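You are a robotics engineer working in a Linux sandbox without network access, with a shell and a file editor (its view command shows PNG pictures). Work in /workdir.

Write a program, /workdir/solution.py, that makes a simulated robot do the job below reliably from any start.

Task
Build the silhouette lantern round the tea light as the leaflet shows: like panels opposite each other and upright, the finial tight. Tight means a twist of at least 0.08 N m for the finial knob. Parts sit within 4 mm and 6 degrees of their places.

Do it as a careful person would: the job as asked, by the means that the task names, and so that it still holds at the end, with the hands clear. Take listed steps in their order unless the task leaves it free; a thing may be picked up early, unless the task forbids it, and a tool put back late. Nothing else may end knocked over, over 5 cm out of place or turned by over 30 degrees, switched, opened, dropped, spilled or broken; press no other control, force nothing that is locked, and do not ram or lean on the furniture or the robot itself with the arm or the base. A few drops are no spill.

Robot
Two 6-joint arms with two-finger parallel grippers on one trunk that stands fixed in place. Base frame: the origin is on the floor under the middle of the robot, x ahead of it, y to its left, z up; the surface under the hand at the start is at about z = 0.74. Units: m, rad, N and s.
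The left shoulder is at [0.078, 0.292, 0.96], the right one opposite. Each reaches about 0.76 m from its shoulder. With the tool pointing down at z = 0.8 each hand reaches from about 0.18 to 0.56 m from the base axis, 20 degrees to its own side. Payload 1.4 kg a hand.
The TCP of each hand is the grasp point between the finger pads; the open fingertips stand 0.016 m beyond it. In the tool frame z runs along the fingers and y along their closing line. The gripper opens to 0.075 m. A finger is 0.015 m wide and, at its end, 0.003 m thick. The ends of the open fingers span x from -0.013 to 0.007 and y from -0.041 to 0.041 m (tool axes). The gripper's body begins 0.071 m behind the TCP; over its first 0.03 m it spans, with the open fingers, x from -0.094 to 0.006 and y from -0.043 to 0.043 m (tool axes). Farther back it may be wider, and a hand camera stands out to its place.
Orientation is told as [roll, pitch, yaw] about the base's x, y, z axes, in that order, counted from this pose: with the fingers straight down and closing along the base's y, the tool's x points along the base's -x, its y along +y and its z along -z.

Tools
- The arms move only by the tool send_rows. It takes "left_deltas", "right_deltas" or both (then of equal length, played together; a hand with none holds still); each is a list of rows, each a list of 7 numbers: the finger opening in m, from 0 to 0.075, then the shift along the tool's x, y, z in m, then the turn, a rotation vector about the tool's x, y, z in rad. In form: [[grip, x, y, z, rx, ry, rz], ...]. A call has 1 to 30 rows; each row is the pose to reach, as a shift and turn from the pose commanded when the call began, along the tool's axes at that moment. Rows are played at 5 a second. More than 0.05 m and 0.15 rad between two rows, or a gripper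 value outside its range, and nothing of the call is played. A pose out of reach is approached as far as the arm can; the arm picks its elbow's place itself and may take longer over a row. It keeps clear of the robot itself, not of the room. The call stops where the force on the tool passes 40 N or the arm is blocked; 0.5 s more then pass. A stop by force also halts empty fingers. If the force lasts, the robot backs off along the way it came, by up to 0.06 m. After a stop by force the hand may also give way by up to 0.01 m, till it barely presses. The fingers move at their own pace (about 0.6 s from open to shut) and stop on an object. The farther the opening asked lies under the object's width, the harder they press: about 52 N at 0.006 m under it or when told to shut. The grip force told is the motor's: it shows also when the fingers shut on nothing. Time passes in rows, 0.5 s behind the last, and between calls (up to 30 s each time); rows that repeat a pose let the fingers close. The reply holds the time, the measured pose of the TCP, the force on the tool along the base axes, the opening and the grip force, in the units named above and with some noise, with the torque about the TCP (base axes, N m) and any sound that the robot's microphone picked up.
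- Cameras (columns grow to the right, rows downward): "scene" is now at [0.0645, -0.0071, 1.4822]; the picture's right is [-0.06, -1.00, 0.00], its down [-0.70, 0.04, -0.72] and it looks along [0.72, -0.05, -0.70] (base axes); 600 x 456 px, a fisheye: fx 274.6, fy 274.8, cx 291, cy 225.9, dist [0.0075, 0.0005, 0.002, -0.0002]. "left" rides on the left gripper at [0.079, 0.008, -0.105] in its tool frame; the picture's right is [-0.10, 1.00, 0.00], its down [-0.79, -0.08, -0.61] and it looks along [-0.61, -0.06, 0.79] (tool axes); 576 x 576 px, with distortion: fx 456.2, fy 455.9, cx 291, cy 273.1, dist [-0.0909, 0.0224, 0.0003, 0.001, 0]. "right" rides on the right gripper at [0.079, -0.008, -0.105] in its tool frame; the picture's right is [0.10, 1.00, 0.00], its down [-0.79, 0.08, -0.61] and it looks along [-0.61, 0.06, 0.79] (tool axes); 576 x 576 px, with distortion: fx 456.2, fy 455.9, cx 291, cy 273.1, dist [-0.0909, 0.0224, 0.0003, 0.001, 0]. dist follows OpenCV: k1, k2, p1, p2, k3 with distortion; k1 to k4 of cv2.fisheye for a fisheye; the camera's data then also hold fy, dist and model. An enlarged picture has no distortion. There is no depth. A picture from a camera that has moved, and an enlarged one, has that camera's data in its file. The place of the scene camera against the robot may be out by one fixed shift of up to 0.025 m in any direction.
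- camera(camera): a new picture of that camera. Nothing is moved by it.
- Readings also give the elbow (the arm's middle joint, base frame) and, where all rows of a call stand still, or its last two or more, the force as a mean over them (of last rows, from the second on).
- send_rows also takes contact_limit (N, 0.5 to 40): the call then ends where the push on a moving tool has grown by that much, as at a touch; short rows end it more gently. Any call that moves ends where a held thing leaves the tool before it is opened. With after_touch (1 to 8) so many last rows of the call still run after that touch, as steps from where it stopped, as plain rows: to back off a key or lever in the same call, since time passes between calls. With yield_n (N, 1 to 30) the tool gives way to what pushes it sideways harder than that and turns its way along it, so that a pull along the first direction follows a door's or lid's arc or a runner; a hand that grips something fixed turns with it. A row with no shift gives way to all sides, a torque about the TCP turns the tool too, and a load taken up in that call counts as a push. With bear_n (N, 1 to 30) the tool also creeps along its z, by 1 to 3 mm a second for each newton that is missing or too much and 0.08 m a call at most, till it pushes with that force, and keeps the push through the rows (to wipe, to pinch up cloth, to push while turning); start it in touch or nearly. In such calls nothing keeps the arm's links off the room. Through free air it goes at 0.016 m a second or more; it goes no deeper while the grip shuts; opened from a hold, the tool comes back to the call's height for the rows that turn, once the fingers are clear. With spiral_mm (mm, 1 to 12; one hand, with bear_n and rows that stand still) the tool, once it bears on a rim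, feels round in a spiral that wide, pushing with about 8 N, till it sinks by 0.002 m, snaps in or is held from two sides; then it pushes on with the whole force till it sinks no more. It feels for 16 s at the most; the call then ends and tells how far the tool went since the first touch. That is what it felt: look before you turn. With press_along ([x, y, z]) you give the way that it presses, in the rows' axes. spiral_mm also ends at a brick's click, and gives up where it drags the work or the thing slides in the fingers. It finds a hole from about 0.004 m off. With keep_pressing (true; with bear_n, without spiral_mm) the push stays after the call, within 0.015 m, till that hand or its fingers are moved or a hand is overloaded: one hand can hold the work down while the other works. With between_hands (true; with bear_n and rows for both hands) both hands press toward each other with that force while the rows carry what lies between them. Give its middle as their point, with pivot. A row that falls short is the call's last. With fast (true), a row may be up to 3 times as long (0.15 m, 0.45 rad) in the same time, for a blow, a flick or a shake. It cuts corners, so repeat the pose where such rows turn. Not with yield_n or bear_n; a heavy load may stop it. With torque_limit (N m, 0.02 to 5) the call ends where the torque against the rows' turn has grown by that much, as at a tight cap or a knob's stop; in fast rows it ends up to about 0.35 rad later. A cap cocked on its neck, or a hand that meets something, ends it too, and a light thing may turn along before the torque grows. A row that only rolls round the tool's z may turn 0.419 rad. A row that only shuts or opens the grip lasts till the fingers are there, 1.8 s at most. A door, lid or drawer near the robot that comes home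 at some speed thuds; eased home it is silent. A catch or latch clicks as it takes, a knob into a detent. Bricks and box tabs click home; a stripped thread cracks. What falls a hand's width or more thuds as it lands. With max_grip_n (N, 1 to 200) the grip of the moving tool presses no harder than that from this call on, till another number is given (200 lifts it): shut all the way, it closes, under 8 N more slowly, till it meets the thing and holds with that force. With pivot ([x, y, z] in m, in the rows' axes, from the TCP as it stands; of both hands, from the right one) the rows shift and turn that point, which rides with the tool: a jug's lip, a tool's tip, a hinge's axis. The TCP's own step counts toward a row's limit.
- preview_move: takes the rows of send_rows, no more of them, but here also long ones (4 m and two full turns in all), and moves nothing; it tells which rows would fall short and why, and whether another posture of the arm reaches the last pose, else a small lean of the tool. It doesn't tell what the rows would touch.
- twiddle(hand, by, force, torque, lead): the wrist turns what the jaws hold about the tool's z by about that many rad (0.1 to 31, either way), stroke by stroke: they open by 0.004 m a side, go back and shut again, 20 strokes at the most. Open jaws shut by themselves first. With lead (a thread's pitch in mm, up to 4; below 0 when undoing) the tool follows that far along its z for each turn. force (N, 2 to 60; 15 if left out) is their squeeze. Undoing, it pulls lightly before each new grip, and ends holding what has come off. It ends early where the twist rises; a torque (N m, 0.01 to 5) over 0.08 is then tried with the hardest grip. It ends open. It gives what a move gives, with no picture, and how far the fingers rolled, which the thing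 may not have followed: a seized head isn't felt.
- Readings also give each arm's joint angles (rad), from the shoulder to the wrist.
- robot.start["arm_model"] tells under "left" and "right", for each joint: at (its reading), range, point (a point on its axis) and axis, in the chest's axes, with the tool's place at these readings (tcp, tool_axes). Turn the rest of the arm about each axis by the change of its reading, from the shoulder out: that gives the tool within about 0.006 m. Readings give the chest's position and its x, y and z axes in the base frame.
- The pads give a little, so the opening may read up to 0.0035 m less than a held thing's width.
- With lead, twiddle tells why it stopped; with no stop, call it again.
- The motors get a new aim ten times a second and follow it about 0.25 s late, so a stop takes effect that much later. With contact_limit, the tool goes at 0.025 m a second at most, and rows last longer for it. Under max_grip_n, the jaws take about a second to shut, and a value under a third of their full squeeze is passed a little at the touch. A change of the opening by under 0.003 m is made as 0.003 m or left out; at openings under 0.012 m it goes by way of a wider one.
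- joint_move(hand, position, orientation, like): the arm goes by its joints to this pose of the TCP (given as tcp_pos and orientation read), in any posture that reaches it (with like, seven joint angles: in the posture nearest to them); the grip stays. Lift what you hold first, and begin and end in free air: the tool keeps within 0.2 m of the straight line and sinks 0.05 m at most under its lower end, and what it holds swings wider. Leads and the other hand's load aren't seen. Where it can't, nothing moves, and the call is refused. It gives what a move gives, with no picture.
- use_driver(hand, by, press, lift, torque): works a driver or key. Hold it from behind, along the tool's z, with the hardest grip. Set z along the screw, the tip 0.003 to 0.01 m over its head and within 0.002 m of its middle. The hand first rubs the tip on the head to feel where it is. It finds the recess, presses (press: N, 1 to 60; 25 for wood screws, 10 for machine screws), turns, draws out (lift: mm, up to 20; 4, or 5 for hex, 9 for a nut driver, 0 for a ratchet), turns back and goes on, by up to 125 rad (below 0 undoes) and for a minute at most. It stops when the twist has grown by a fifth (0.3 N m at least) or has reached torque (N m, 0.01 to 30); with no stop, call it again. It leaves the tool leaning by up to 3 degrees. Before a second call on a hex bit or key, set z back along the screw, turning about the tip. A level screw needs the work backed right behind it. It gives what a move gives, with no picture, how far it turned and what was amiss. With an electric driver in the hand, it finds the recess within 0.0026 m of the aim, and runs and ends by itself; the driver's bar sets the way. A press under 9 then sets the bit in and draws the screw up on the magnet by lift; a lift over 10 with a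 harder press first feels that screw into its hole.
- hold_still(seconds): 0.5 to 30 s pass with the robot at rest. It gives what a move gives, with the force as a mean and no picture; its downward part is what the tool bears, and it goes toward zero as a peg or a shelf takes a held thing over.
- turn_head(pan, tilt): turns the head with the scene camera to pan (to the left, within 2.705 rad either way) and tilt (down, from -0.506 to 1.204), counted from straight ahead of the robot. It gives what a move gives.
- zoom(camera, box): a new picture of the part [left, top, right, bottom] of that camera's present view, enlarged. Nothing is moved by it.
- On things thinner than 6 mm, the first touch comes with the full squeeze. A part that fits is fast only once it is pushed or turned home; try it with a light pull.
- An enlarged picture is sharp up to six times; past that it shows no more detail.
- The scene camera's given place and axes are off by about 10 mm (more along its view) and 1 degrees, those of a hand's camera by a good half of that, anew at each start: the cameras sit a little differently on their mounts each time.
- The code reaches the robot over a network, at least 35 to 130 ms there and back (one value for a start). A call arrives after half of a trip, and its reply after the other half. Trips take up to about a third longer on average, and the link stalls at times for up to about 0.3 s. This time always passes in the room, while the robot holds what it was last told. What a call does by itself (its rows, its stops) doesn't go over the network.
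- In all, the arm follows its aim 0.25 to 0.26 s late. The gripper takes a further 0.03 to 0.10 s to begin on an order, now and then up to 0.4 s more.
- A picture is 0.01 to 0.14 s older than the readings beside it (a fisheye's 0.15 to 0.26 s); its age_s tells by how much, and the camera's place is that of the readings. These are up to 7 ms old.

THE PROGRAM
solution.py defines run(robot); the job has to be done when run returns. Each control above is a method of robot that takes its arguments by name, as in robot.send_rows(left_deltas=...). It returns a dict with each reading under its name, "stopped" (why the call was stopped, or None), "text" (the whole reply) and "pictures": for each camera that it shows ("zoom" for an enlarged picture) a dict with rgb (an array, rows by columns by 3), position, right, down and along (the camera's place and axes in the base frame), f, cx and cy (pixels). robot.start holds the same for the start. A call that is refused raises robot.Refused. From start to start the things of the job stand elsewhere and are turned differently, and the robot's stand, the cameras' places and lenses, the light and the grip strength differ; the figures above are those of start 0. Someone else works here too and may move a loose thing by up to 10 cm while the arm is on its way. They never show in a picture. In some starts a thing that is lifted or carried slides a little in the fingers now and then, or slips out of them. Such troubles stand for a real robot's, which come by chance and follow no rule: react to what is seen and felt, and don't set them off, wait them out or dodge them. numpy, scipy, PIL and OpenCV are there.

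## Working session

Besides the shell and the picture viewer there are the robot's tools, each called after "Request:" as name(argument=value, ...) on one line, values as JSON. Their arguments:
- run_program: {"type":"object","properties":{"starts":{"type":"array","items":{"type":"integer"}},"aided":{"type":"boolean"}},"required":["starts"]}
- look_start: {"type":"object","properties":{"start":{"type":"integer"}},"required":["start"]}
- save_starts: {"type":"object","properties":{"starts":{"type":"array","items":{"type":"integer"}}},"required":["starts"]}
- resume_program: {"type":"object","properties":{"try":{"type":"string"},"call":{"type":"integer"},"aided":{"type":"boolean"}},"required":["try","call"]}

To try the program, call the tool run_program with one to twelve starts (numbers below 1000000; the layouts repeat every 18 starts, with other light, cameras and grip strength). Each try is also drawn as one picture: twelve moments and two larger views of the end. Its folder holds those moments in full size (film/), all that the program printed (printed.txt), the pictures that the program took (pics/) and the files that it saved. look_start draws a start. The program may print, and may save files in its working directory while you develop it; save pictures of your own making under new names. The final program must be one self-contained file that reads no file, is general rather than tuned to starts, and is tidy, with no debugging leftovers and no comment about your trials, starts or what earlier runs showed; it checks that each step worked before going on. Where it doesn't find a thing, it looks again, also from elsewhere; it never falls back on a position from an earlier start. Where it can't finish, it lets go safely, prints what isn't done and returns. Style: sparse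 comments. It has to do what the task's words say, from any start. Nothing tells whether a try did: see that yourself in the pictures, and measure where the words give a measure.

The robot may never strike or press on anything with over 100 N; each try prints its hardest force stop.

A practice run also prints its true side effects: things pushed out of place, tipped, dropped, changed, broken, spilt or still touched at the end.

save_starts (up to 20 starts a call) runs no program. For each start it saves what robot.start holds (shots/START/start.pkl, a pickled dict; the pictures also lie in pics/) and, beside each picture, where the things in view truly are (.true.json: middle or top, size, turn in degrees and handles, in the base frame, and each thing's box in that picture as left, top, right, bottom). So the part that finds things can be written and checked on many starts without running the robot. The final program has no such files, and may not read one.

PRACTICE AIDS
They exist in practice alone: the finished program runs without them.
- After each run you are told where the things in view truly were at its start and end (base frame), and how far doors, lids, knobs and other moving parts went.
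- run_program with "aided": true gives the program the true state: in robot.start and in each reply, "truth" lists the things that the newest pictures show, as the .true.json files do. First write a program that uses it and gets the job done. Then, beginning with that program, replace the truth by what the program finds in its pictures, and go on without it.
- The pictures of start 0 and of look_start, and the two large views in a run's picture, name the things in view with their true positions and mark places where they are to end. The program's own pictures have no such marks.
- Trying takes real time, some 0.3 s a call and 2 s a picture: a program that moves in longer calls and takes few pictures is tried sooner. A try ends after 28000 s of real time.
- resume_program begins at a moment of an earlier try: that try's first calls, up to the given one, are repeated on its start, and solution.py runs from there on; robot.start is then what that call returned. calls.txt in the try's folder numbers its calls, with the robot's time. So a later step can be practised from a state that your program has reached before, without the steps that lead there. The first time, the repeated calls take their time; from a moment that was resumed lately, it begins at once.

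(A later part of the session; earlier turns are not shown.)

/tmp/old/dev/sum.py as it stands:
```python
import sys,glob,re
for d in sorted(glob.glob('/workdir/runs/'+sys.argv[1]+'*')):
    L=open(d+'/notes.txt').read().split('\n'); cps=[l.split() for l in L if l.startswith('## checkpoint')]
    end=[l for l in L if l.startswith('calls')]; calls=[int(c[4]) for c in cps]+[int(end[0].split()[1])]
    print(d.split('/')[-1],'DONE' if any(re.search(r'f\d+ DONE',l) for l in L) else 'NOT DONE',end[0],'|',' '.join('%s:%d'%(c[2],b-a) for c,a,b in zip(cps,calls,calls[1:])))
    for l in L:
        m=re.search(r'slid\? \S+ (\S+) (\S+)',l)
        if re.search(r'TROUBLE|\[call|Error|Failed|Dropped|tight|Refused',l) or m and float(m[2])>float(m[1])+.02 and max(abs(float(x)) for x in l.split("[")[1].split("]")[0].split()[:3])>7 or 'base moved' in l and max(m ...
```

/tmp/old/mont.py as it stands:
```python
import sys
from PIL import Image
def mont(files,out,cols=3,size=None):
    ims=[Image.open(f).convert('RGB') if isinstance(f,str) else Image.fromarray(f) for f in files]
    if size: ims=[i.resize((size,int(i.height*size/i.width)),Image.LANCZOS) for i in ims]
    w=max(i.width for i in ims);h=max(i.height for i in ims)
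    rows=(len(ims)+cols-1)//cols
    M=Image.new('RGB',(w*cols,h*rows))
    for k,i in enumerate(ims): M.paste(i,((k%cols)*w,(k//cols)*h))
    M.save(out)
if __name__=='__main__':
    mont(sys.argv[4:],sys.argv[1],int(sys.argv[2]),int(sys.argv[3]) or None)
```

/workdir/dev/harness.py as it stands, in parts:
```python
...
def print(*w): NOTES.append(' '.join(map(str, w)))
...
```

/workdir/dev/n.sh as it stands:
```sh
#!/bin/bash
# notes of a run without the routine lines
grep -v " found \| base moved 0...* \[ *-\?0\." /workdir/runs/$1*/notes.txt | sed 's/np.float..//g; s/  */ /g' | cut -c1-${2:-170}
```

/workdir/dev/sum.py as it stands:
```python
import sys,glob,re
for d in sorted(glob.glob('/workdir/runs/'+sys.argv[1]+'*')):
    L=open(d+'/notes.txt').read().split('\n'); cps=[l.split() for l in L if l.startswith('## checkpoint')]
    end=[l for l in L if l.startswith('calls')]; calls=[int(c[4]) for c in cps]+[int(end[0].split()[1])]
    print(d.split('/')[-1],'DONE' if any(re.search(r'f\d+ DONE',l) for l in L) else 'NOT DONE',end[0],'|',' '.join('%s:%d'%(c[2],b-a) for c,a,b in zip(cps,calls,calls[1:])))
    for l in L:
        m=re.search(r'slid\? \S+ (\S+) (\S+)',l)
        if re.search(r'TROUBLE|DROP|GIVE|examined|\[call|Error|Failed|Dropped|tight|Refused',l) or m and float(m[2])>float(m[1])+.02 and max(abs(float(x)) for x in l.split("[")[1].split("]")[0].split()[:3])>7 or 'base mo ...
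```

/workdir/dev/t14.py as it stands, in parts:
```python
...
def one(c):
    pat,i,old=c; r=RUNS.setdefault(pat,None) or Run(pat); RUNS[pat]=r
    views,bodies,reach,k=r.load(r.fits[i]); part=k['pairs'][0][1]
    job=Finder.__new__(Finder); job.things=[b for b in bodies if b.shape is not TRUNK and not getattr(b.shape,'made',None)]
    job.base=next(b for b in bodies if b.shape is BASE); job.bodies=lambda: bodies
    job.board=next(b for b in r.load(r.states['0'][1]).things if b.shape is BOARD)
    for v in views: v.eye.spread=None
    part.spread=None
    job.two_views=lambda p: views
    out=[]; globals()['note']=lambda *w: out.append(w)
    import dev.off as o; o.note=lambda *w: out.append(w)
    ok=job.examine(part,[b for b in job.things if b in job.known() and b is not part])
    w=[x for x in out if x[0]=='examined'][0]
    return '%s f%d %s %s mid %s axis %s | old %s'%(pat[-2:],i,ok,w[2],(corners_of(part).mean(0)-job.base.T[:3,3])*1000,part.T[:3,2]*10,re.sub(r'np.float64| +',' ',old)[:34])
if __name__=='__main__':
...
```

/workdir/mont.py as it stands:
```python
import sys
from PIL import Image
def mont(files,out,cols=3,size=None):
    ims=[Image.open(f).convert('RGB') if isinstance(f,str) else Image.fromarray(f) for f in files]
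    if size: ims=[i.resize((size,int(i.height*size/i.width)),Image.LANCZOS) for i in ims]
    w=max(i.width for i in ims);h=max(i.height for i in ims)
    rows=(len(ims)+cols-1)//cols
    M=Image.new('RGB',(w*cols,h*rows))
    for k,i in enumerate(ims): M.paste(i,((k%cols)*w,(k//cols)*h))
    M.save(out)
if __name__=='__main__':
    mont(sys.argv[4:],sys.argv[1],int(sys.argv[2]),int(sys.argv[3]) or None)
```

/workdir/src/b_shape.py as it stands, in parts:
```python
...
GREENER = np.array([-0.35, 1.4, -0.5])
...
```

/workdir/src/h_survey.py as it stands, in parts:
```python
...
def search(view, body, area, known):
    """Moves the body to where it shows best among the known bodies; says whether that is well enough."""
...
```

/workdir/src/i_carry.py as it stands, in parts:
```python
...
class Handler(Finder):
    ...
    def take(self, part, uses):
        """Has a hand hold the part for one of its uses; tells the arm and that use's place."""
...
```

Request:
run_program(starts=[124,87,97,100,103,92])

```text
start 124: the program ran to its end; ended at 1464 s after 808 calls; force stops 0; side effects: none; picture: runs/040_start124/film.png
truly, at the start (base frame, m): battery tea light middle [0.355, 0.118, 0.766], turned -174.0 degrees; corner post middle [0.527, 0.248, 0.803], turned -90.0 degrees; corner post middle [0.527, 0.203, 0.803], turned -90.0 degrees; corner post middle [0.527, 0.158, 0.803], turned -90.0 degrees; corner post middle [0.527, 0.113, 0.803], turned -90.0 degrees; fir tree panel middle [0.555, -0.17, 0.792], turned -90.0 degrees; butterfly panel middle [0.555, -0.27, 0.792], turned -90.0 degrees; fir tree panel middle [0.465, -0.27, 0.792], turned -90.0 degrees; butterfly panel middle [0.465, -0.17, 0.792], turned -90.0 degrees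; lantern roof middle [0.389, -0.175, 0.776], turned 174.0 degrees; finial knob middle [0.394, 0.24, 0.764], turned 71.0 degrees; pendant box middle [0.472, -0.71, 0.749], turned -86.0 degrees; wax tin middle [0.562, -0.71, 0.748], turned -90.0 degrees
truly, at the end (base frame, m): corner post middle [0.508, 0.017, 0.809], turned -1.0 degrees; corner post middle [0.436, -0.055, 0.809], turned -90.0 degrees; corner post middle [0.436, 0.017, 0.809], turned -90.0 degrees; fir tree panel middle [0.436, -0.019, 0.818], turned -90.0 degrees; lantern roof middle [0.472, -0.019, 0.883], turned 180.0 degrees; finial knob middle [0.472, -0.019, 0.92], turned 75.0 degrees; pendant box middle [0.472, -0.71, 0.749], turned -86.0 degrees
 806 f493 DONE 1452.2

start 87: the program ran to its end; ended at 1377 s after 767 calls; force stops 0; side effects: none; picture: runs/040_start87/film.png
truly, at the start (base frame, m): battery tea light middle [0.36, 0.136, 0.766], turned 162.0 degrees; corner post middle [0.427, 0.198, 0.803], turned -90.0 degrees; corner post middle [0.427, 0.153, 0.803], turned -90.0 degrees; corner post middle [0.427, 0.108, 0.803], turned -90.0 degrees; corner post middle [0.427, 0.063, 0.803], turned -90.0 degrees; fir tree panel middle [0.455, -0.22, 0.792], turned -90.0 degrees; butterfly panel middle [0.455, -0.32, 0.792], turned -90.0 degrees; fir tree panel middle [0.365, -0.32, 0.792], turned -90.0 degrees; butterfly panel middle [0.365, -0.22, 0.792], turned -90.0 degrees; lantern roof middle [0.287, -0.234, 0.776], turned 78.0 degrees; finial knob middle [0.365, 0.08, 0.764], turned 95.0 degrees; lantern base middle [0.372, -0.07, 0.765], turned -90.0 degrees; green job board middle [0.342, -0.07, 0.756], turned -90.0 degrees; lantern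 leaflet middle [0.646, -0.162, 0.873], turned -99.0 degrees
truly, at the end (base frame, m): corner post middle [0.408, -0.105, 0.809], turned -91.0 degrees; corner post middle [0.336, -0.106, 0.809], turned -1.0 degrees; corner post middle [0.336, -0.034, 0.809], turned 0.0 degrees; fir tree panel middle [0.336, -0.07, 0.818], turned 90.0 degrees; butterfly panel middle [0.371, -0.106, 0.818], turned 180.0 degrees; lantern roof middle [0.372, -0.07, 0.883], turned -1.0 degrees; finial knob middle [0.372, -0.07, 0.92], turned 106.0 degrees; pendant box middle [0.372, -0.76, 0.749], turned -86.0 degrees; wax tin middle [0.462, -0.76, 0.748], turned -90.0 degrees
 765 f407 DONE 1365.5

start 97: the program ran to its end; ended at 2987 s after 1186 calls; force stops 0; side effects: none; picture: runs/040_start97/film.png
truly, at the start (base frame, m): battery tea light middle [0.552, 0.125, 0.763], turned 52.0 degrees; corner post middle [0.477, 0.147, 0.803], turned -90.0 degrees; corner post middle [0.477, 0.102, 0.803], turned -90.0 degrees; corner post middle [0.477, 0.057, 0.803], turned -90.0 degrees; corner post middle [0.477, 0.012, 0.803], turned -90.0 degrees; fir tree panel middle [0.505, -0.27, 0.792], turned -90.0 degrees; butterfly panel middle [0.505, -0.37, 0.792], turned -90.0 degrees; fir tree panel middle [0.415, -0.37, 0.792], turned -90.0 degrees; butterfly panel middle [0.415, -0.27, 0.792], turned -90.0 degrees; lantern roof middle [0.329, -0.265, 0.776], turned -5.0 degrees; finial knob middle [0.519, 0.198, 0.764], turned 64.0 degrees; lantern base middle [0.422, -0.12, 0.765], turned -90.0 degrees; green job board middle [0.392, -0.12, 0.756], turned -90.0 degrees; lantern leaflet middle [0.669, -0.212, 0.873], turned -91.0 degrees
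truly, at the end (base frame, m): battery tea light middle [0.422, -0.118, 0.792], turned -27.0 degrees; corner post middle [0.457, -0.155, 0.809], turned -91.0 degrees; corner post middle [0.458, -0.083, 0.809], turned -91.0 degrees; corner post middle [0.385, -0.154, 0.809], turned 179.0 degrees; corner post middle [0.386, -0.083, 0.809], turned -91.0 degrees; fir tree panel middle [0.457, -0.119, 0.818], turned -91.0 degrees; butterfly panel middle [0.421, -0.083, 0.818], turned -1.0 degrees; fir tree panel middle [0.385, -0.118, 0.818], turned 89.0 degrees; butterfly panel middle [0.42, -0.154, 0.818], turned 179.0 degrees; lantern roof middle [0.395, -0.256, 0.773], turned -100.0 degrees; finial knob middle [0.519, 0.198, 0.764], turned 64.0 degrees; lantern base middle [0.421, -0.119, 0.765], turned -91.0 degrees; green job board middle [0.392, -0.12, 0.756], turned -90.0 degrees
1184 f765 GIVE UP the roof isn't to be seen

start 100: the program ran to its end; ended at 3336 s after 1227 calls; force stops 0; side effects: none; picture: runs/040_start100/film.png
truly, at the start (base frame, m): battery tea light middle [0.339, 0.11, 0.766], turned -162.0 degrees; corner post middle [0.527, 0.198, 0.803], turned -90.0 degrees; corner post middle [0.527, 0.153, 0.803], turned -90.0 degrees; corner post middle [0.527, 0.108, 0.803], turned -90.0 degrees; corner post middle [0.527, 0.063, 0.803], turned -90.0 degrees; fir tree panel middle [0.555, -0.22, 0.792], turned -90.0 degrees; butterfly panel middle [0.555, -0.32, 0.792], turned -90.0 degrees; fir tree panel middle [0.465, -0.32, 0.792], turned -90.0 degrees; butterfly panel middle [0.465, -0.22, 0.792], turned -90.0 degrees; lantern roof middle [0.392, -0.297, 0.776], turned 95.0 degrees; finial knob middle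 [0.58, 0.245, 0.764], turned -133.0 degrees; pendant box middle [0.472, -0.76, 0.749], turned -86.0 degrees
truly, at the end (base frame, m): corner post middle [0.508, -0.106, 0.809], turned 0.0 degrees; corner post middle [0.508, -0.034, 0.809], turned -90.0 degrees; corner post middle [0.436, -0.106, 0.809], turned 180.0 degrees; corner post middle [0.436, -0.034, 0.809], turned -90.0 degrees; fir tree panel middle [0.508, -0.07, 0.818], turned 90.0 degrees; butterfly panel middle [0.472, -0.033, 0.818], turned 0.0 degrees; fir tree panel middle [0.436, -0.07, 0.818], turned 90.0 degrees; butterfly panel middle [0.472, -0.106, 0.818], turned -180.0 degrees; lantern roof middle [0.429, -0.251, 0.773], turned -59.0 degrees; finial knob middle [0.58, 0.245, 0.764], turned -133.0 degrees
1225 f926 GIVE UP the roof isn't to be seen

start 103: the program ran to its end; ended at 1760 s after 953 calls; force stops 0; side effects: none; picture: runs/040_start103/film.png
truly, at the start (base frame, m): battery tea light middle [0.293, 0.006, 0.766], turned -14.0 degrees; corner post middle [0.477, 0.248, 0.803], turned -90.0 degrees; corner post middle [0.477, 0.203, 0.803], turned -90.0 degrees; corner post middle [0.477, 0.158, 0.803], turned -90.0 degrees; corner post middle [0.477, 0.113, 0.803], turned -90.0 degrees; fir tree panel middle [0.505, -0.17, 0.792], turned -90.0 degrees; butterfly panel middle [0.505, -0.27, 0.792], turned -90.0 degrees; fir tree panel middle [0.415, -0.27, 0.792], turned -90.0 degrees; butterfly panel middle [0.415, -0.17, 0.792], turned -90.0 degrees; lantern roof middle [0.317, -0.21, 0.776], turned -90.0 degrees; finial knob middle [0.431, 0.297, 0.764], turned -156.0 degrees; pendant box middle [0.422, -0.71, 0.749], turned -86.0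 degrees; wax tin middle [0.512, -0.71, 0.748], turned -90.0 degrees
truly, at the end (base frame, m): corner post middle [0.448, -0.045, 0.809], turned -90.0 degrees; corner post middle [0.446, 0.027, 0.809], turned -179.0 degrees; corner post middle [0.375, -0.047, 0.809], turned -90.0 degrees; corner post middle [0.374, 0.025, 0.809], turned -89.0 degrees; fir tree panel middle [0.375, -0.01, 0.818], turned -89.0 degrees; butterfly panel middle [0.411, -0.046, 0.818], turned -179.0 degrees; lantern roof middle [0.411, -0.01, 0.883], turned 91.0 degrees; finial knob middle [0.411, -0.01, 0.92], turned 171.0 degrees; pendant box middle [0.422, -0.71, 0.749], turned -86.0 degrees; wax tin middle [0.512, -0.71, 0.748], turned -90.0 degrees
 951 f505 DONE 1747.6

start 92: the program ran to its end; ended at 2344 s after 1039 calls; force stops 0; side effects: none; picture: runs/040_start92/film.png
truly, at the start (base frame, m): battery tea light middle [0.358, 0.041, 0.766], turned -167.0 degrees; corner post middle [0.527, 0.297, 0.803], turned -90.0 degrees; corner post middle [0.527, 0.252, 0.803], turned -90.0 degrees; corner post middle [0.527, 0.207, 0.803], turned -90.0 degrees; corner post middle [0.527, 0.162, 0.803], turned -90.0 degrees; fir tree panel middle [0.555, -0.12, 0.792], turned -90.0 degrees; butterfly panel middle [0.555, -0.22, 0.792], turned -90.0 degrees; fir tree panel middle [0.465, -0.22, 0.792], turned -90.0 degrees; butterfly panel middle [0.465, -0.12, 0.792], turned -90.0 degrees; lantern roof middle [0.376, -0.211, 0.776], turned 66.0 degrees; finial knob middle [0.487, 0.244, 0.764], turned -68.0 degrees; pendant box middle [0.472, -0.66, 0.749], turned -86.0 degrees; wax tin middle [0.562, -0.66, 0.748], turned -90.0 degrees
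truly, at the end (base frame, m): corner post middle [0.507, -0.007, 0.809], turned -91.0 degrees; corner post middle [0.508, 0.065, 0.809], turned -1.0 degrees; corner post middle [0.435, -0.005, 0.809], turned -90.0 degrees; corner post middle [0.436, 0.066, 0.809], turned 89.0 degrees; fir tree panel middle [0.507, 0.03, 0.818], turned -91.0 degrees; butterfly panel middle [0.472, 0.066, 0.818], turned 179.0 degrees; fir tree panel middle [0.435, 0.031, 0.818], turned -91.0 degrees; butterfly panel middle [0.471, -0.006, 0.818], turned 179.0 degrees; lantern roof middle [0.446, -0.05, 0.773], turned -75.0 degrees; finial knob middle [0.487, 0.244, 0.764], turned -68.0 degrees; pendant box middle [0.472, -0.66, 0.749], turned -86.0 degrees
1037 f475 GIVE UP no way to take and place the roof
```

```bash
cd /workdir && export OMP_NUM_THREADS=1 PYTHONPATH=/workdir && python3 dev/sum.py 040 | sed 's/np.float64//g' | cut -c1-170 | grep -v DROPS | awk '!(/TROUBLE/ && $0~last){print} {last="xx"}' | head -150
```

```text
040_start100 NOT DONE calls 1227 cpu 1671 fits 926 | 0:26 1:29 1+:44 1++:71 2:36 3:39 4:36 5:31 5+:54 6:35 7:42 8:37 9:28 9+:60 9++:60 9+++:59 9++++:59 9+++++:73 9++++++:
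      97 f40 DROPPED post 2 6
      99 f40 TROUBLE the post has slipped out of the fingers
     135 f45 examined post [(0.55), (0.98)] [ 17.5 248.8 -22.4] 0.0109
     148 f47 TROUBLE the post is to be taken anew
     181 f52 examined post [(0.57), (0.94)] [-143.7  120.7  -23.5] 0.0027
     354 f134 DROPPED panel 0 4
     356 f134 TROUBLE the panel has slipped out of the fingers
     380 f140 examined panel [(0.95), (0.91)] [  90.8 -149.7  -25.7] 0.99
     551 f251 DROPPED roof 16 20
     553 f251 TROUBLE the roof has slipped out of the fingers
     588 f256 examined roof [(0.13), (0.14)] [  -8.6 -168.6  -33.7] 1.0
     595 f261 examined roof [(0.09), (0.2)] [ 55.4 243.3  31.7] -0.98
     605 f276 examined roof [(0.12), (0.15)] [  55.6 -157.2   20.3] -0.75
     615 f302 examined roof [(0.06), (0.29)] [  20.2 -397.    23.4] 0.74
     617 f307 TROUBLE the roof isn't to be seen
     647 f312 examined roof [(0.21), (0.19)] [ -33.4 -184.   -17.4] 0.95
     654 f317 examined roof [(0.12), (0.16)] [ 34.9 217.5 -29.5] 0.99
     668 f353 examined roof [(0.07), (0.17)] [  32.1 -382.8   11.3] 0.75
     676 f368 examined roof [(0.1), (0.15)] [ 107.5 -137.2   20.5] -0.83
     676 f368 TROUBLE the roof isn't to be seen
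     707 f373 examined roof [(0.14), (0.17)] [ -28.9 -181.4  -15.6] 0.95
     714 f379 examined roof [(0.15), (0.16)] [ 33.7 220.4 -29.4] 0.99
     728 f415 examined roof [(0.02), (0.08)] [  70.  -514.8  -28.4] 1.0
     736 f429 examined roof [(0.1), (0.17)] [  59.4 -150.5   18.6] -0.78
     736 f429 TROUBLE the roof isn't to be seen
     766 f434 examined roof [(0.12), (0.16)] [ -26.  -183.4  -18.5] 0.97
     773 f439 examined roof [(0.14), (0.3)] [ 56.8 195.   28.1] -0.99
     787 f465 examined roof [(0.03), (0.16)] [  63.3 -396.2  -27.5] 0.99
     795 f479 examined roof [(0.09), (0.17)] [ 110.  -139.2   16.4] -0.77
     795 f479 TROUBLE the roof isn't to be seen
     826 f484 examined roof [(0.15), (0.17)] [ -25.  -180.7  -22.5] 0.95
     833 f490 examined roof [(0.18), (0.27)] [ 60.4 237.3  18.4] -0.97
     841 f495 examined roof [(0.08), (0.25)] [ 57.1 181.4  30.1] -0.99
     849 f510 examined roof [(0.18), (0.18)] [  60.5 -158.1   18.3] -0.81
     859 f536 examined roof [(0.06), (0.11)] [  64.  -399.7  -30.7] 1.0
     867 f550 examined roof [(0.07), (0.16)] [ 110.2 -139.    13.7] -0.85
     867 f550 TROUBLE the roof isn't to be seen
     898 f555 examined roof [(0.19), (0.26)] [ -30.2 -183.8  -17.1] 0.94
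     904 f561 examined roof [(0.19), (0.3)] [ 55.5 208.5  32.5] -1.0
     914 f576 examined roof [(0.16), (0.22)] [  54.3 -159.5   18. ] -0.76
     924 f602 examined roof [(0.06), (0.25)] [  45.1 -303.4    2.4] 1.0
     932 f617 examined roof [(0.08), (0.18)] [ 113.8 -134.9    9.1] -0.79
     932 f617 TROUBLE the roof isn't to be seen
     963 f622 examined roof [(0.19), (0.19)] [ -24.5 -182.2  -24.4] 0.98
     969 f628 examined roof [(0.18), (0.26)] [ 65.4 209.7 -14.4] 0.93
     983 f664 examined roof [(0.05), (0.26)] [  30.7 -383.3   11. ] 0.74
     991 f679 examined roof [(0.1), (0.14)] [  58.1 -147.7   19.9] -0.79
     991 f679 TROUBLE the roof isn't to be seen
    1022 f684 examined roof [(0.11), (0.2)] [ -26.4 -183.6  -18.6] 0.96
    1031 f690 examined roof [(0.16), (0.23)] [ 60.2 180.4  21.6] -0.99
    1043 f726 examined roof [(0.04), (0.08)] [  64.4 -453.3  -33.1] 1.0
    1051 f741 examined roof [(0.09), (0.18)] [ -31.1 -178.9  -22.5] 0.98
    1051 f741 TROUBLE the roof isn't to be seen
    1081 f746 examined roof [(0.21), (0.18)] [ -30.7 -184.3  -20.7] 0.95
    1087 f752 examined roof [(0.19), (0.13)] [ 61.  171.9  20.5] -0.98
    1101 f788 examined roof [(0.03), (0.11)] [  64.5 -479.7  -33.4] 1.0
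    1109 f802 examined roof [(0.1), (0.18)] [  65.7 -142.5   29.2] -0.88
    1109 f802 TROUBLE the roof isn't to be seen
    1139 f807 examined roof [(0.14), (0.2)] [ -26.2 -184.   -18.9] 0.95
    1145 f812 examined roof [(0.21), (0.19)] [ 62.3 159.1  19.3] -0.98
    1155 f828 examined roof [(0.16), (0.26)] [  50.3 -158.9   16.4] -0.66
    1165 f854 examined roof [(0.09), (0.22)] [ -44.5 -190.1   16.2] -0.47
    1167 f864 TROUBLE the roof isn't to be seen
    1197 f869 examined roof [(0.19), (0.19)] [ -35.5 -181.1  -13.9] 0.94
    1203 f875 examined roof [(0.19), (0.14)] [ 52.  233.7  17.4] -0.96
    1213 f890 examined roof [(0.09), (0.17)] [  63.5 -154.1   12.8] -0.84
    1223 f916 examined roof [(0.04), (0.13)] [  66.7 -381.5  -33.8] 1.0
    1225 f926 TROUBLE the roof isn't to be seen
    1225 f926 GIVE UP the roof isn't to be seen
040_start103 DONE calls 953 cpu 454 fits 505 | 0:28 1:61 1+:33 1++:76 2:33 3:34 4:66 5:67 6:29 6+:41 7:28 7+:47 8:44 9:16 9+:30 9++:36 10:28 10+:193
     101 f43 DROPPED post 1 6
     137 f69 TROUBLE the post isn't seen in the hand
       [call 169 send_rows] stopped in row 4 (left hand): the held thing left the tool; the commanded pose is now the measured one | stopped in row 4 (left hand): the hel
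     169 f81 TROUBLE the post has slipped out of the fingers
     205 f85 examined post [(0.38), (0.9)] [139.3  26.7 -20.2] -0.0029
     476 f252 TROUBLE the base isn't where it was
     490 f252 base moved [-11.7   9.4  -0.1   0.    0.   20.9]
     539 f284 DROPPED panel 6 7
     541 f284 TROUBLE the panel has slipped out of the fingers
     565 f290 examined panel [(0.96), (0.28)] [  99.3 -260.3  -27.1] 0.99
     653 f353 TROUBLE the roof isn't where it was
     672 f359 examined roof [(0.89), (0.83)] [ -76.  -268.7  -25.8] 1.0
       [call 680 send_rows] stopped in row 4 (right hand): the held thing left the tool; the commanded pose is now the measured one | stopped in row 4 (right hand): the h
     680 f360 TROUBLE the roof has slipped out of the fingers
     702 f366 examined roof [(0.89), (0.83)] [ -63.6 -255.3  -26. ] 1.0
       [call 741 send_rows] None | heard: thud
     741 f384 DROPPED finial 9 19
     743 f384 TROUBLE the finial has slipped out of the fingers
     767 f390 examined finial [(0.56), (0.8)] [141.2 128.6 -38.2] 1.0
     940 f487 tight [0.   0.   0.23 0.23] 0.06
040_start124 DONE calls 808 cpu 304 fits 493 | 0:29 0+:36 1:35 2:40 3:55 4:38 5:52 6:42 7:53 8:29 8+:49 9:25 10:17 10+:30 10++:215
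      72 f25 DROPPED tea light 11 30
      74 f25 TROUBLE the tea light has slipped out of the fingers
     101 f30 examined tea light [(0.78), (0.71)] [-106.5  121.2  -26. ] 1.0
     454 f261 DROPPED panel 2 4
     456 f261 TROUBLE the panel has slipped out of the fingers
     478 f265 examined panel [(0.83), (0.78)] [  -8.  -147.7  -26. ] 0.99
     549 f317 TROUBLE the finial isn't where it was
     569 f322 examined finial [(0.9), (0.53)] [ 21.7 253.6 -26.6] 1.0
     576 f323 DROPPED finial 7 9
     578 f323 TROUBLE the finial has slipped out of the fingers
     599 f328 examined finial [(0.9), (0.63)] [ 20.3 254.6 -26.6] 1.0
     791 f469 tight [0.   0.   0.04 0.06 0.13 0.21 0.19] 0.07
040_start87 DONE calls 767 cpu 284 fits 407 | 0:26 1:36 2:35 3:31 3+:53 4:38 5:43 6:46 7:38 8:29 8+:76 9:30 10:28 10+:196
     170 f77 DROPPED post 2 6
     172 f77 TROUBLE the post has slipped out of the fingers
     197 f82 examined post [(0.9), (0.76)] [ 52.2 179.5 -26. ] 1.0
     417 f211 DROPPED panel 3 4
     419 f211 TROUBLE the panel has slipped out of the fingers
     443 f216 examined panel [(0.95), (0.89)] [  -5.3 -147.   -27.3] 0.99
     552 f297 DROPPED finial 3 9
     554 f297 TROUBLE the finial has slipped out of the fingers
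     580 f302 examined finial [(0.87), (0.8)] [ -6.4 151.9 -26.1] 1.0
     754 f395 tight [0.   0.   0.18 0.25 0.27] 0.07
040_start92 NOT DONE calls 1039 cpu 999 fits 475 | 0:26 1:28 1+:69 2:37 3:36 4:34 5:61 6:31 6+:51 7:38 8:49 9:31 9+:32 9++:37 9+++:37 9++++:38 9+++++:63 9++++++:71 9+++++
      96 f43 DROPPED post 1 6
      98 f43 TROUBLE the post has slipped out of the fingers
     122 f49 examined post [(0.19), (0.64)] [182.4 287.7 -31.8] 0.13
     128 f55 examined post [(0.93), (0.94)] [183.5 288.8 -30.1] 0.12
     364 f177 DROPPED panel 3 4
     366 f177 TROUBLE the panel has slipped out of the fingers
     390 f183 examined panel [(0.96), (0.66)] [  -6.2 -255.8  -26. ] 0.99
     533 f283 DROPPED roof 15 22
     535 f283 TROUBLE the roof has slipped out of the fingers
     572 f287 examined roof [(0.62), (0.79)] [-36.5 -86.1  16.7] -0.87
     572 f287 TROUBLE no way to take and place the roof
     603 f291 examined roof [(0.61), (0.32)] [-35.7 -88.2  10.6] -0.78
     609 f295 examined roof [(0.61), (0.24)] [-37.9 -86.3   9.8] -0.8
     609 f295 TROUBLE no way to take and place the roof
     640 f299 examined roof [(0.45), (0.24)] [-38.6 -91.2  16.7] -0.73
     646 f303 examined roof [(0.48), (0.81)] [-36.6 -91.2  20. ] -0.8
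     646 f303 TROUBLE no way to take and place the roof
     678 f308 examined roof [(0.5), (0.28)] [-38.2 -89.7  14.4] -0.83
     684 f313 examined roof [(0.56), (0.33)] [-40.  -86.4  12.8] -0.82
     684 f313 TROUBLE no way to take and place the roof
     717 f317 examined roof [(0.15), (0.31)] [-30.5 -84.5  -1.9] 0.94
     729 f338 examined roof [(0.1), (0.17)] [ 39.5 161.1 -24.9] 0.98
     738 f344 examined roof [(0.12), (0.3)] [ 64.4 263.4  13.8] -0.88
     747 f358 examined roof [(0.12), (0.86)] [-37.5 -92.   21. ] -0.81
     747 f358 TROUBLE no way to take and place the roof
     778 f362 examined roof [(0.47), (0.41)] [-37.3 -91.9  14.7] -0.73
     784 f366 examined roof [(0.45), (0.22)] [-37.4 -92.   15.2] -0.75
     790 f370 examined roof [(0.17), (0.15)] [ 41.5 161.1 -30.2] 0.99
     800 f376 examined roof [(0.13), (0.2)] [ 106.1 -252.1   16.6] -0.71
     810 f392 examined roof [(0.15), (0.18)] [ 33.1 243.1 -27.9] 1.0
     816 f398 examined roof [(0.08), (0.3)] [297.3 209.1  36.1] -0.78
     818 f398 TROUBLE the roof isn't to be seen
     849 f402 examined roof [(0.48), (0.76)] [-37.2 -90.9  20.8] -0.8
     849 f402 TROUBLE no way to take and place the roof
```

```bash
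cd /workdir && export OMP_NUM_THREADS=1 PYTHONPATH=/workdir && python3 - <<'E'
import glob,re,numpy as np
from PIL import Image
from mont import mont
ims=[]
for s in (97,100,92):
    f=sorted(glob.glob('runs/040_start%d/pano*.png'%s),key=lambda f:int(re.search(r'pano(\d+)',f)[1]))[-1]
    a=np.array(Image.open(f).convert('RGB')); h,w=a.shape[:2]; ims.append(a[50:650,w//2-250:w//2+450])
mont(ims,'/tmp/a.png',3,None)
E
```

```text
(no output)
```

View /tmp/a.png

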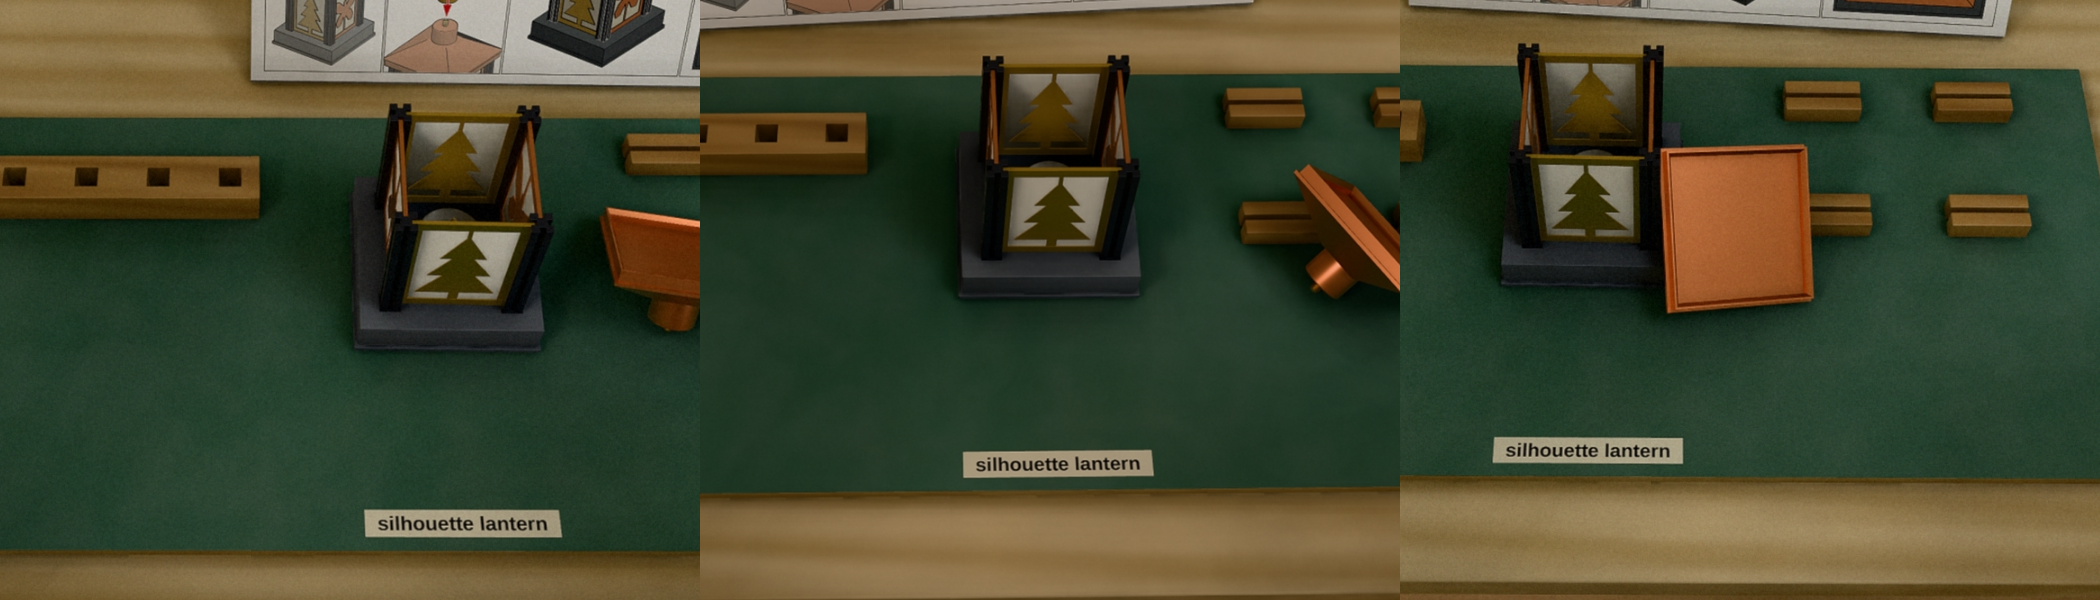

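```bash
cd /workdir && python3 - <<'E'
import glob,re
n=0
for d in sorted(glob.glob('runs/0[234]*')):
    try: L=open(d+'/notes.txt').read().split('\n')
    except: continue
    n+=1
    for i,l in enumerate(L):
        if 'left the tool' in l:
            nxt=[x for x in L[i+1:i+4] if 'TROUBLE' in x]; take=[x for x in L[:i] if ' take ' in x]
            print(d[5:],re.search(r'call (\d+)',l)[1],'took at',take[-1].split()[0] if take else '',re.search(r'row \d+',l)[0],nxt[0].split('TROUBLE')[1] if nxt else '')
print(n)
E
```

```text
021_start43 126 took at 125 row 8  the post has slipped out of the fingers
022_start44 464 took at 463 row 8  the roof has slipped out of the fingers
022_start51 171 took at 170 row 8  the post has slipped out of the fingers
023_start61 876 took at 428 row 11  the finial has slipped out of the fingers
025_start59 178 took at 153 row 4  the post has slipped out of the fingers
027_start74 467 took at 465 row 14  the roof has slipped out of the fingers
028_start103 155 took at 154 row 9  the roof has slipped out of the fingers
032_start87 616 took at 615 row 9  the finial has slipped out of the fingers
032_start87 707 took at 704 row 4  the finial has slipped out of the fingers
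035_start91 230 took at 207 row 4  the post has slipped out of the fingers
035_start91 369 took at 333 row 16  the post has slipped out of the fingers
036_start96 266 took at 257 row 16  the post has slipped out of the fingers
038_start124 177 took at 173 row 11  the post has slipped out of the fingers
040_start103 169 took at 99 row 4  the post has slipped out of the fingers
040_start103 680 took at 678 row 4  the roof has slipped out of the fingers
111
```

```bash
cd /workdir
dev/n.sh 040_start103 170 | sed -n '/checkpoint 4 /,/checkpoint 6 /p' | cut -c1-170 | head -70
```

```text
## checkpoint 4 call 328 t 666.2
 331 f143 spot post 0.68 [ 2.3 -0.5 0.8 5.4 15.2 1.7]
 336 f143 take left 0.0 [-0. -0.9 1.7 7.4 5.3 2.4] 0.0112
 345 f150 slid? slid 0.68 0.72 [0.08 0.01 0.18] [-2.4 0.1 0. 1.5 46.8 -0. ]
 345 f150 line up [-1.1 2. -2.7] [46. 6.8 10.1] 0.78
 349 f153 line up [-0.6 -0.4 -1.8] [0.3 3.8 0.3] 0.74
 355 f156 fit_post [-0.8 -1.4 1.2] [180.6 170.3 3.3] 0.69
 360 f160 slid? slid 0.67 0.68 [-0.02 0.02 0.09] [ 1.1 -0. -4.6 -1.9 -32.7 -0. ]
 360 f160 fit_post [ 0.2 0.1 -1.3] [183.6 173.2 -1.7] 0.68
 365 f164 slid? slid 0.67 0.7 [0.05 0.02 0.15] [-1.1 0.1 -7.9 2.4 20.9 -0. ]
 365 f164 fit_post [ -2.6 -1.8 -11. ] [184.7 203.9 2.9] 0.7
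 369 f168 slid? slid 0.73 0.75 [0.02 0.02 0.07] [ 5.7 -0.4 2.9 -10.1 -129.2 -0.8]
 369 f168 fit_post [ 5.7 0.7 -11.6] [ -2. -132.8 -3.4] 0.63
 373 f169 watch 4 0.97 0.86
 379 f176 line up [-0.32 -0.06 0.03] [24. 0.7 4.5] 0.78
 385 f180 slid? slid 0.71 0.7 [ 0.04 -0.02 0.1 ] [-1.3 0.2 -1.7 3.6 27.7 -0.1]
 385 f180 fit_post [ 0.9 0.3 -2.1] [175.7 171.3 1.4] 0.71
 389 f183 fit_post [ 0.1 0.3 -20.3] [-5.9 9.1 -2.3] 0.75
 394 f186 confirm post 0.88 [ 0. 0. 0.2 -2.1 -2.2 -0. ]
## checkpoint 5 call 394 t 749.3
 398 f187 spot panel 0.72 [ -2.2 1.6 -0.3 -40.5 -0. 26. ]
 404 f187 take right 20.0 [-0.1 0.2 0.4 -1. 1.3 3.5] 0.0014
 410 f188 watch 110 0.43 0.96
 412 f193 slid? slid 0.5 0.52 [ 0.24 -0. 0.42] [-0.5 -0.4 8.1 -2.6 -1.3 -4.5]
 412 f194 slid? strayed 0.5 0.52 [ 1.5 -3.9 7.5] [ 0.8 0.1 -0.1 0.4 6.3 -1.5]
 415 f199 slid? strayed 0.54 0.53 [ 1.9 -1.3 -0.5] [ 1. 0.1 -0.3 -0.1 -4.1 -0.7]
 415 f199 line up [ 0.2 -2.5 -1.1] [-7.8 0.5 -5.7] 0.72
 418 f204 slid? strayed 0.54 0.55 [ 2.4 -0.6 -1. ] [-0.2 -0. 0. -0.7 0.9 1.6]
 418 f204 line up [ 1.7 -0.5 -0.3] [ 0.5 -4.9 -2.1] 0.71
 421 f209 slid? strayed 0.54 0.55 [ 2.6 -1.1 -0.8] [ 0.1 0. -0.3 -0.4 2. 1. ]
 421 f209 line up [ 1.8 0.3 -0.2] [ 2.7 -4.4 -1.1] 0.69
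 425 f213 hook [-36.8 -0. 77.2] tops [-30.5 1.2] [40.9 -1. ] [0.71 0.63 0.61]
 434 f225 line up [ 0.57 -0.4 -0.22] [-0.9 0.4 2. ] 0.75
 438 f228 hook [-33.3 0.5 78. ] tops [-34.7 -0. ] [37.8 2. ] [0.79 0.79 0.86]
 442 f231 centred [-35.3 -1. 74.8] tops [-35.5 0.6] [39.1 2. ] [0.73 0.85 0.9 ]
 446 f234 centred [-32.8 1. 71. ] tops [-35.6 -0.2] [38.7 -0.9] [0.81 0.85 0.91]
 450 f237 centred [-31.9 0.6 76.1] tops [-36.4 -0.5] [35.4 -0.5] [0.79 0.82 0.93]
 453 f240 centred [-32.2 -0.4 45.2] tops [-36.2 -0.4] [35.6 -0.7] [0.78 0.8 0.91]
 461 f246 confirm panel 0.9 [ 0.4 0. 0.4 0.3 1.6 -0.4]
## checkpoint 6 call 461 t 839.8
```

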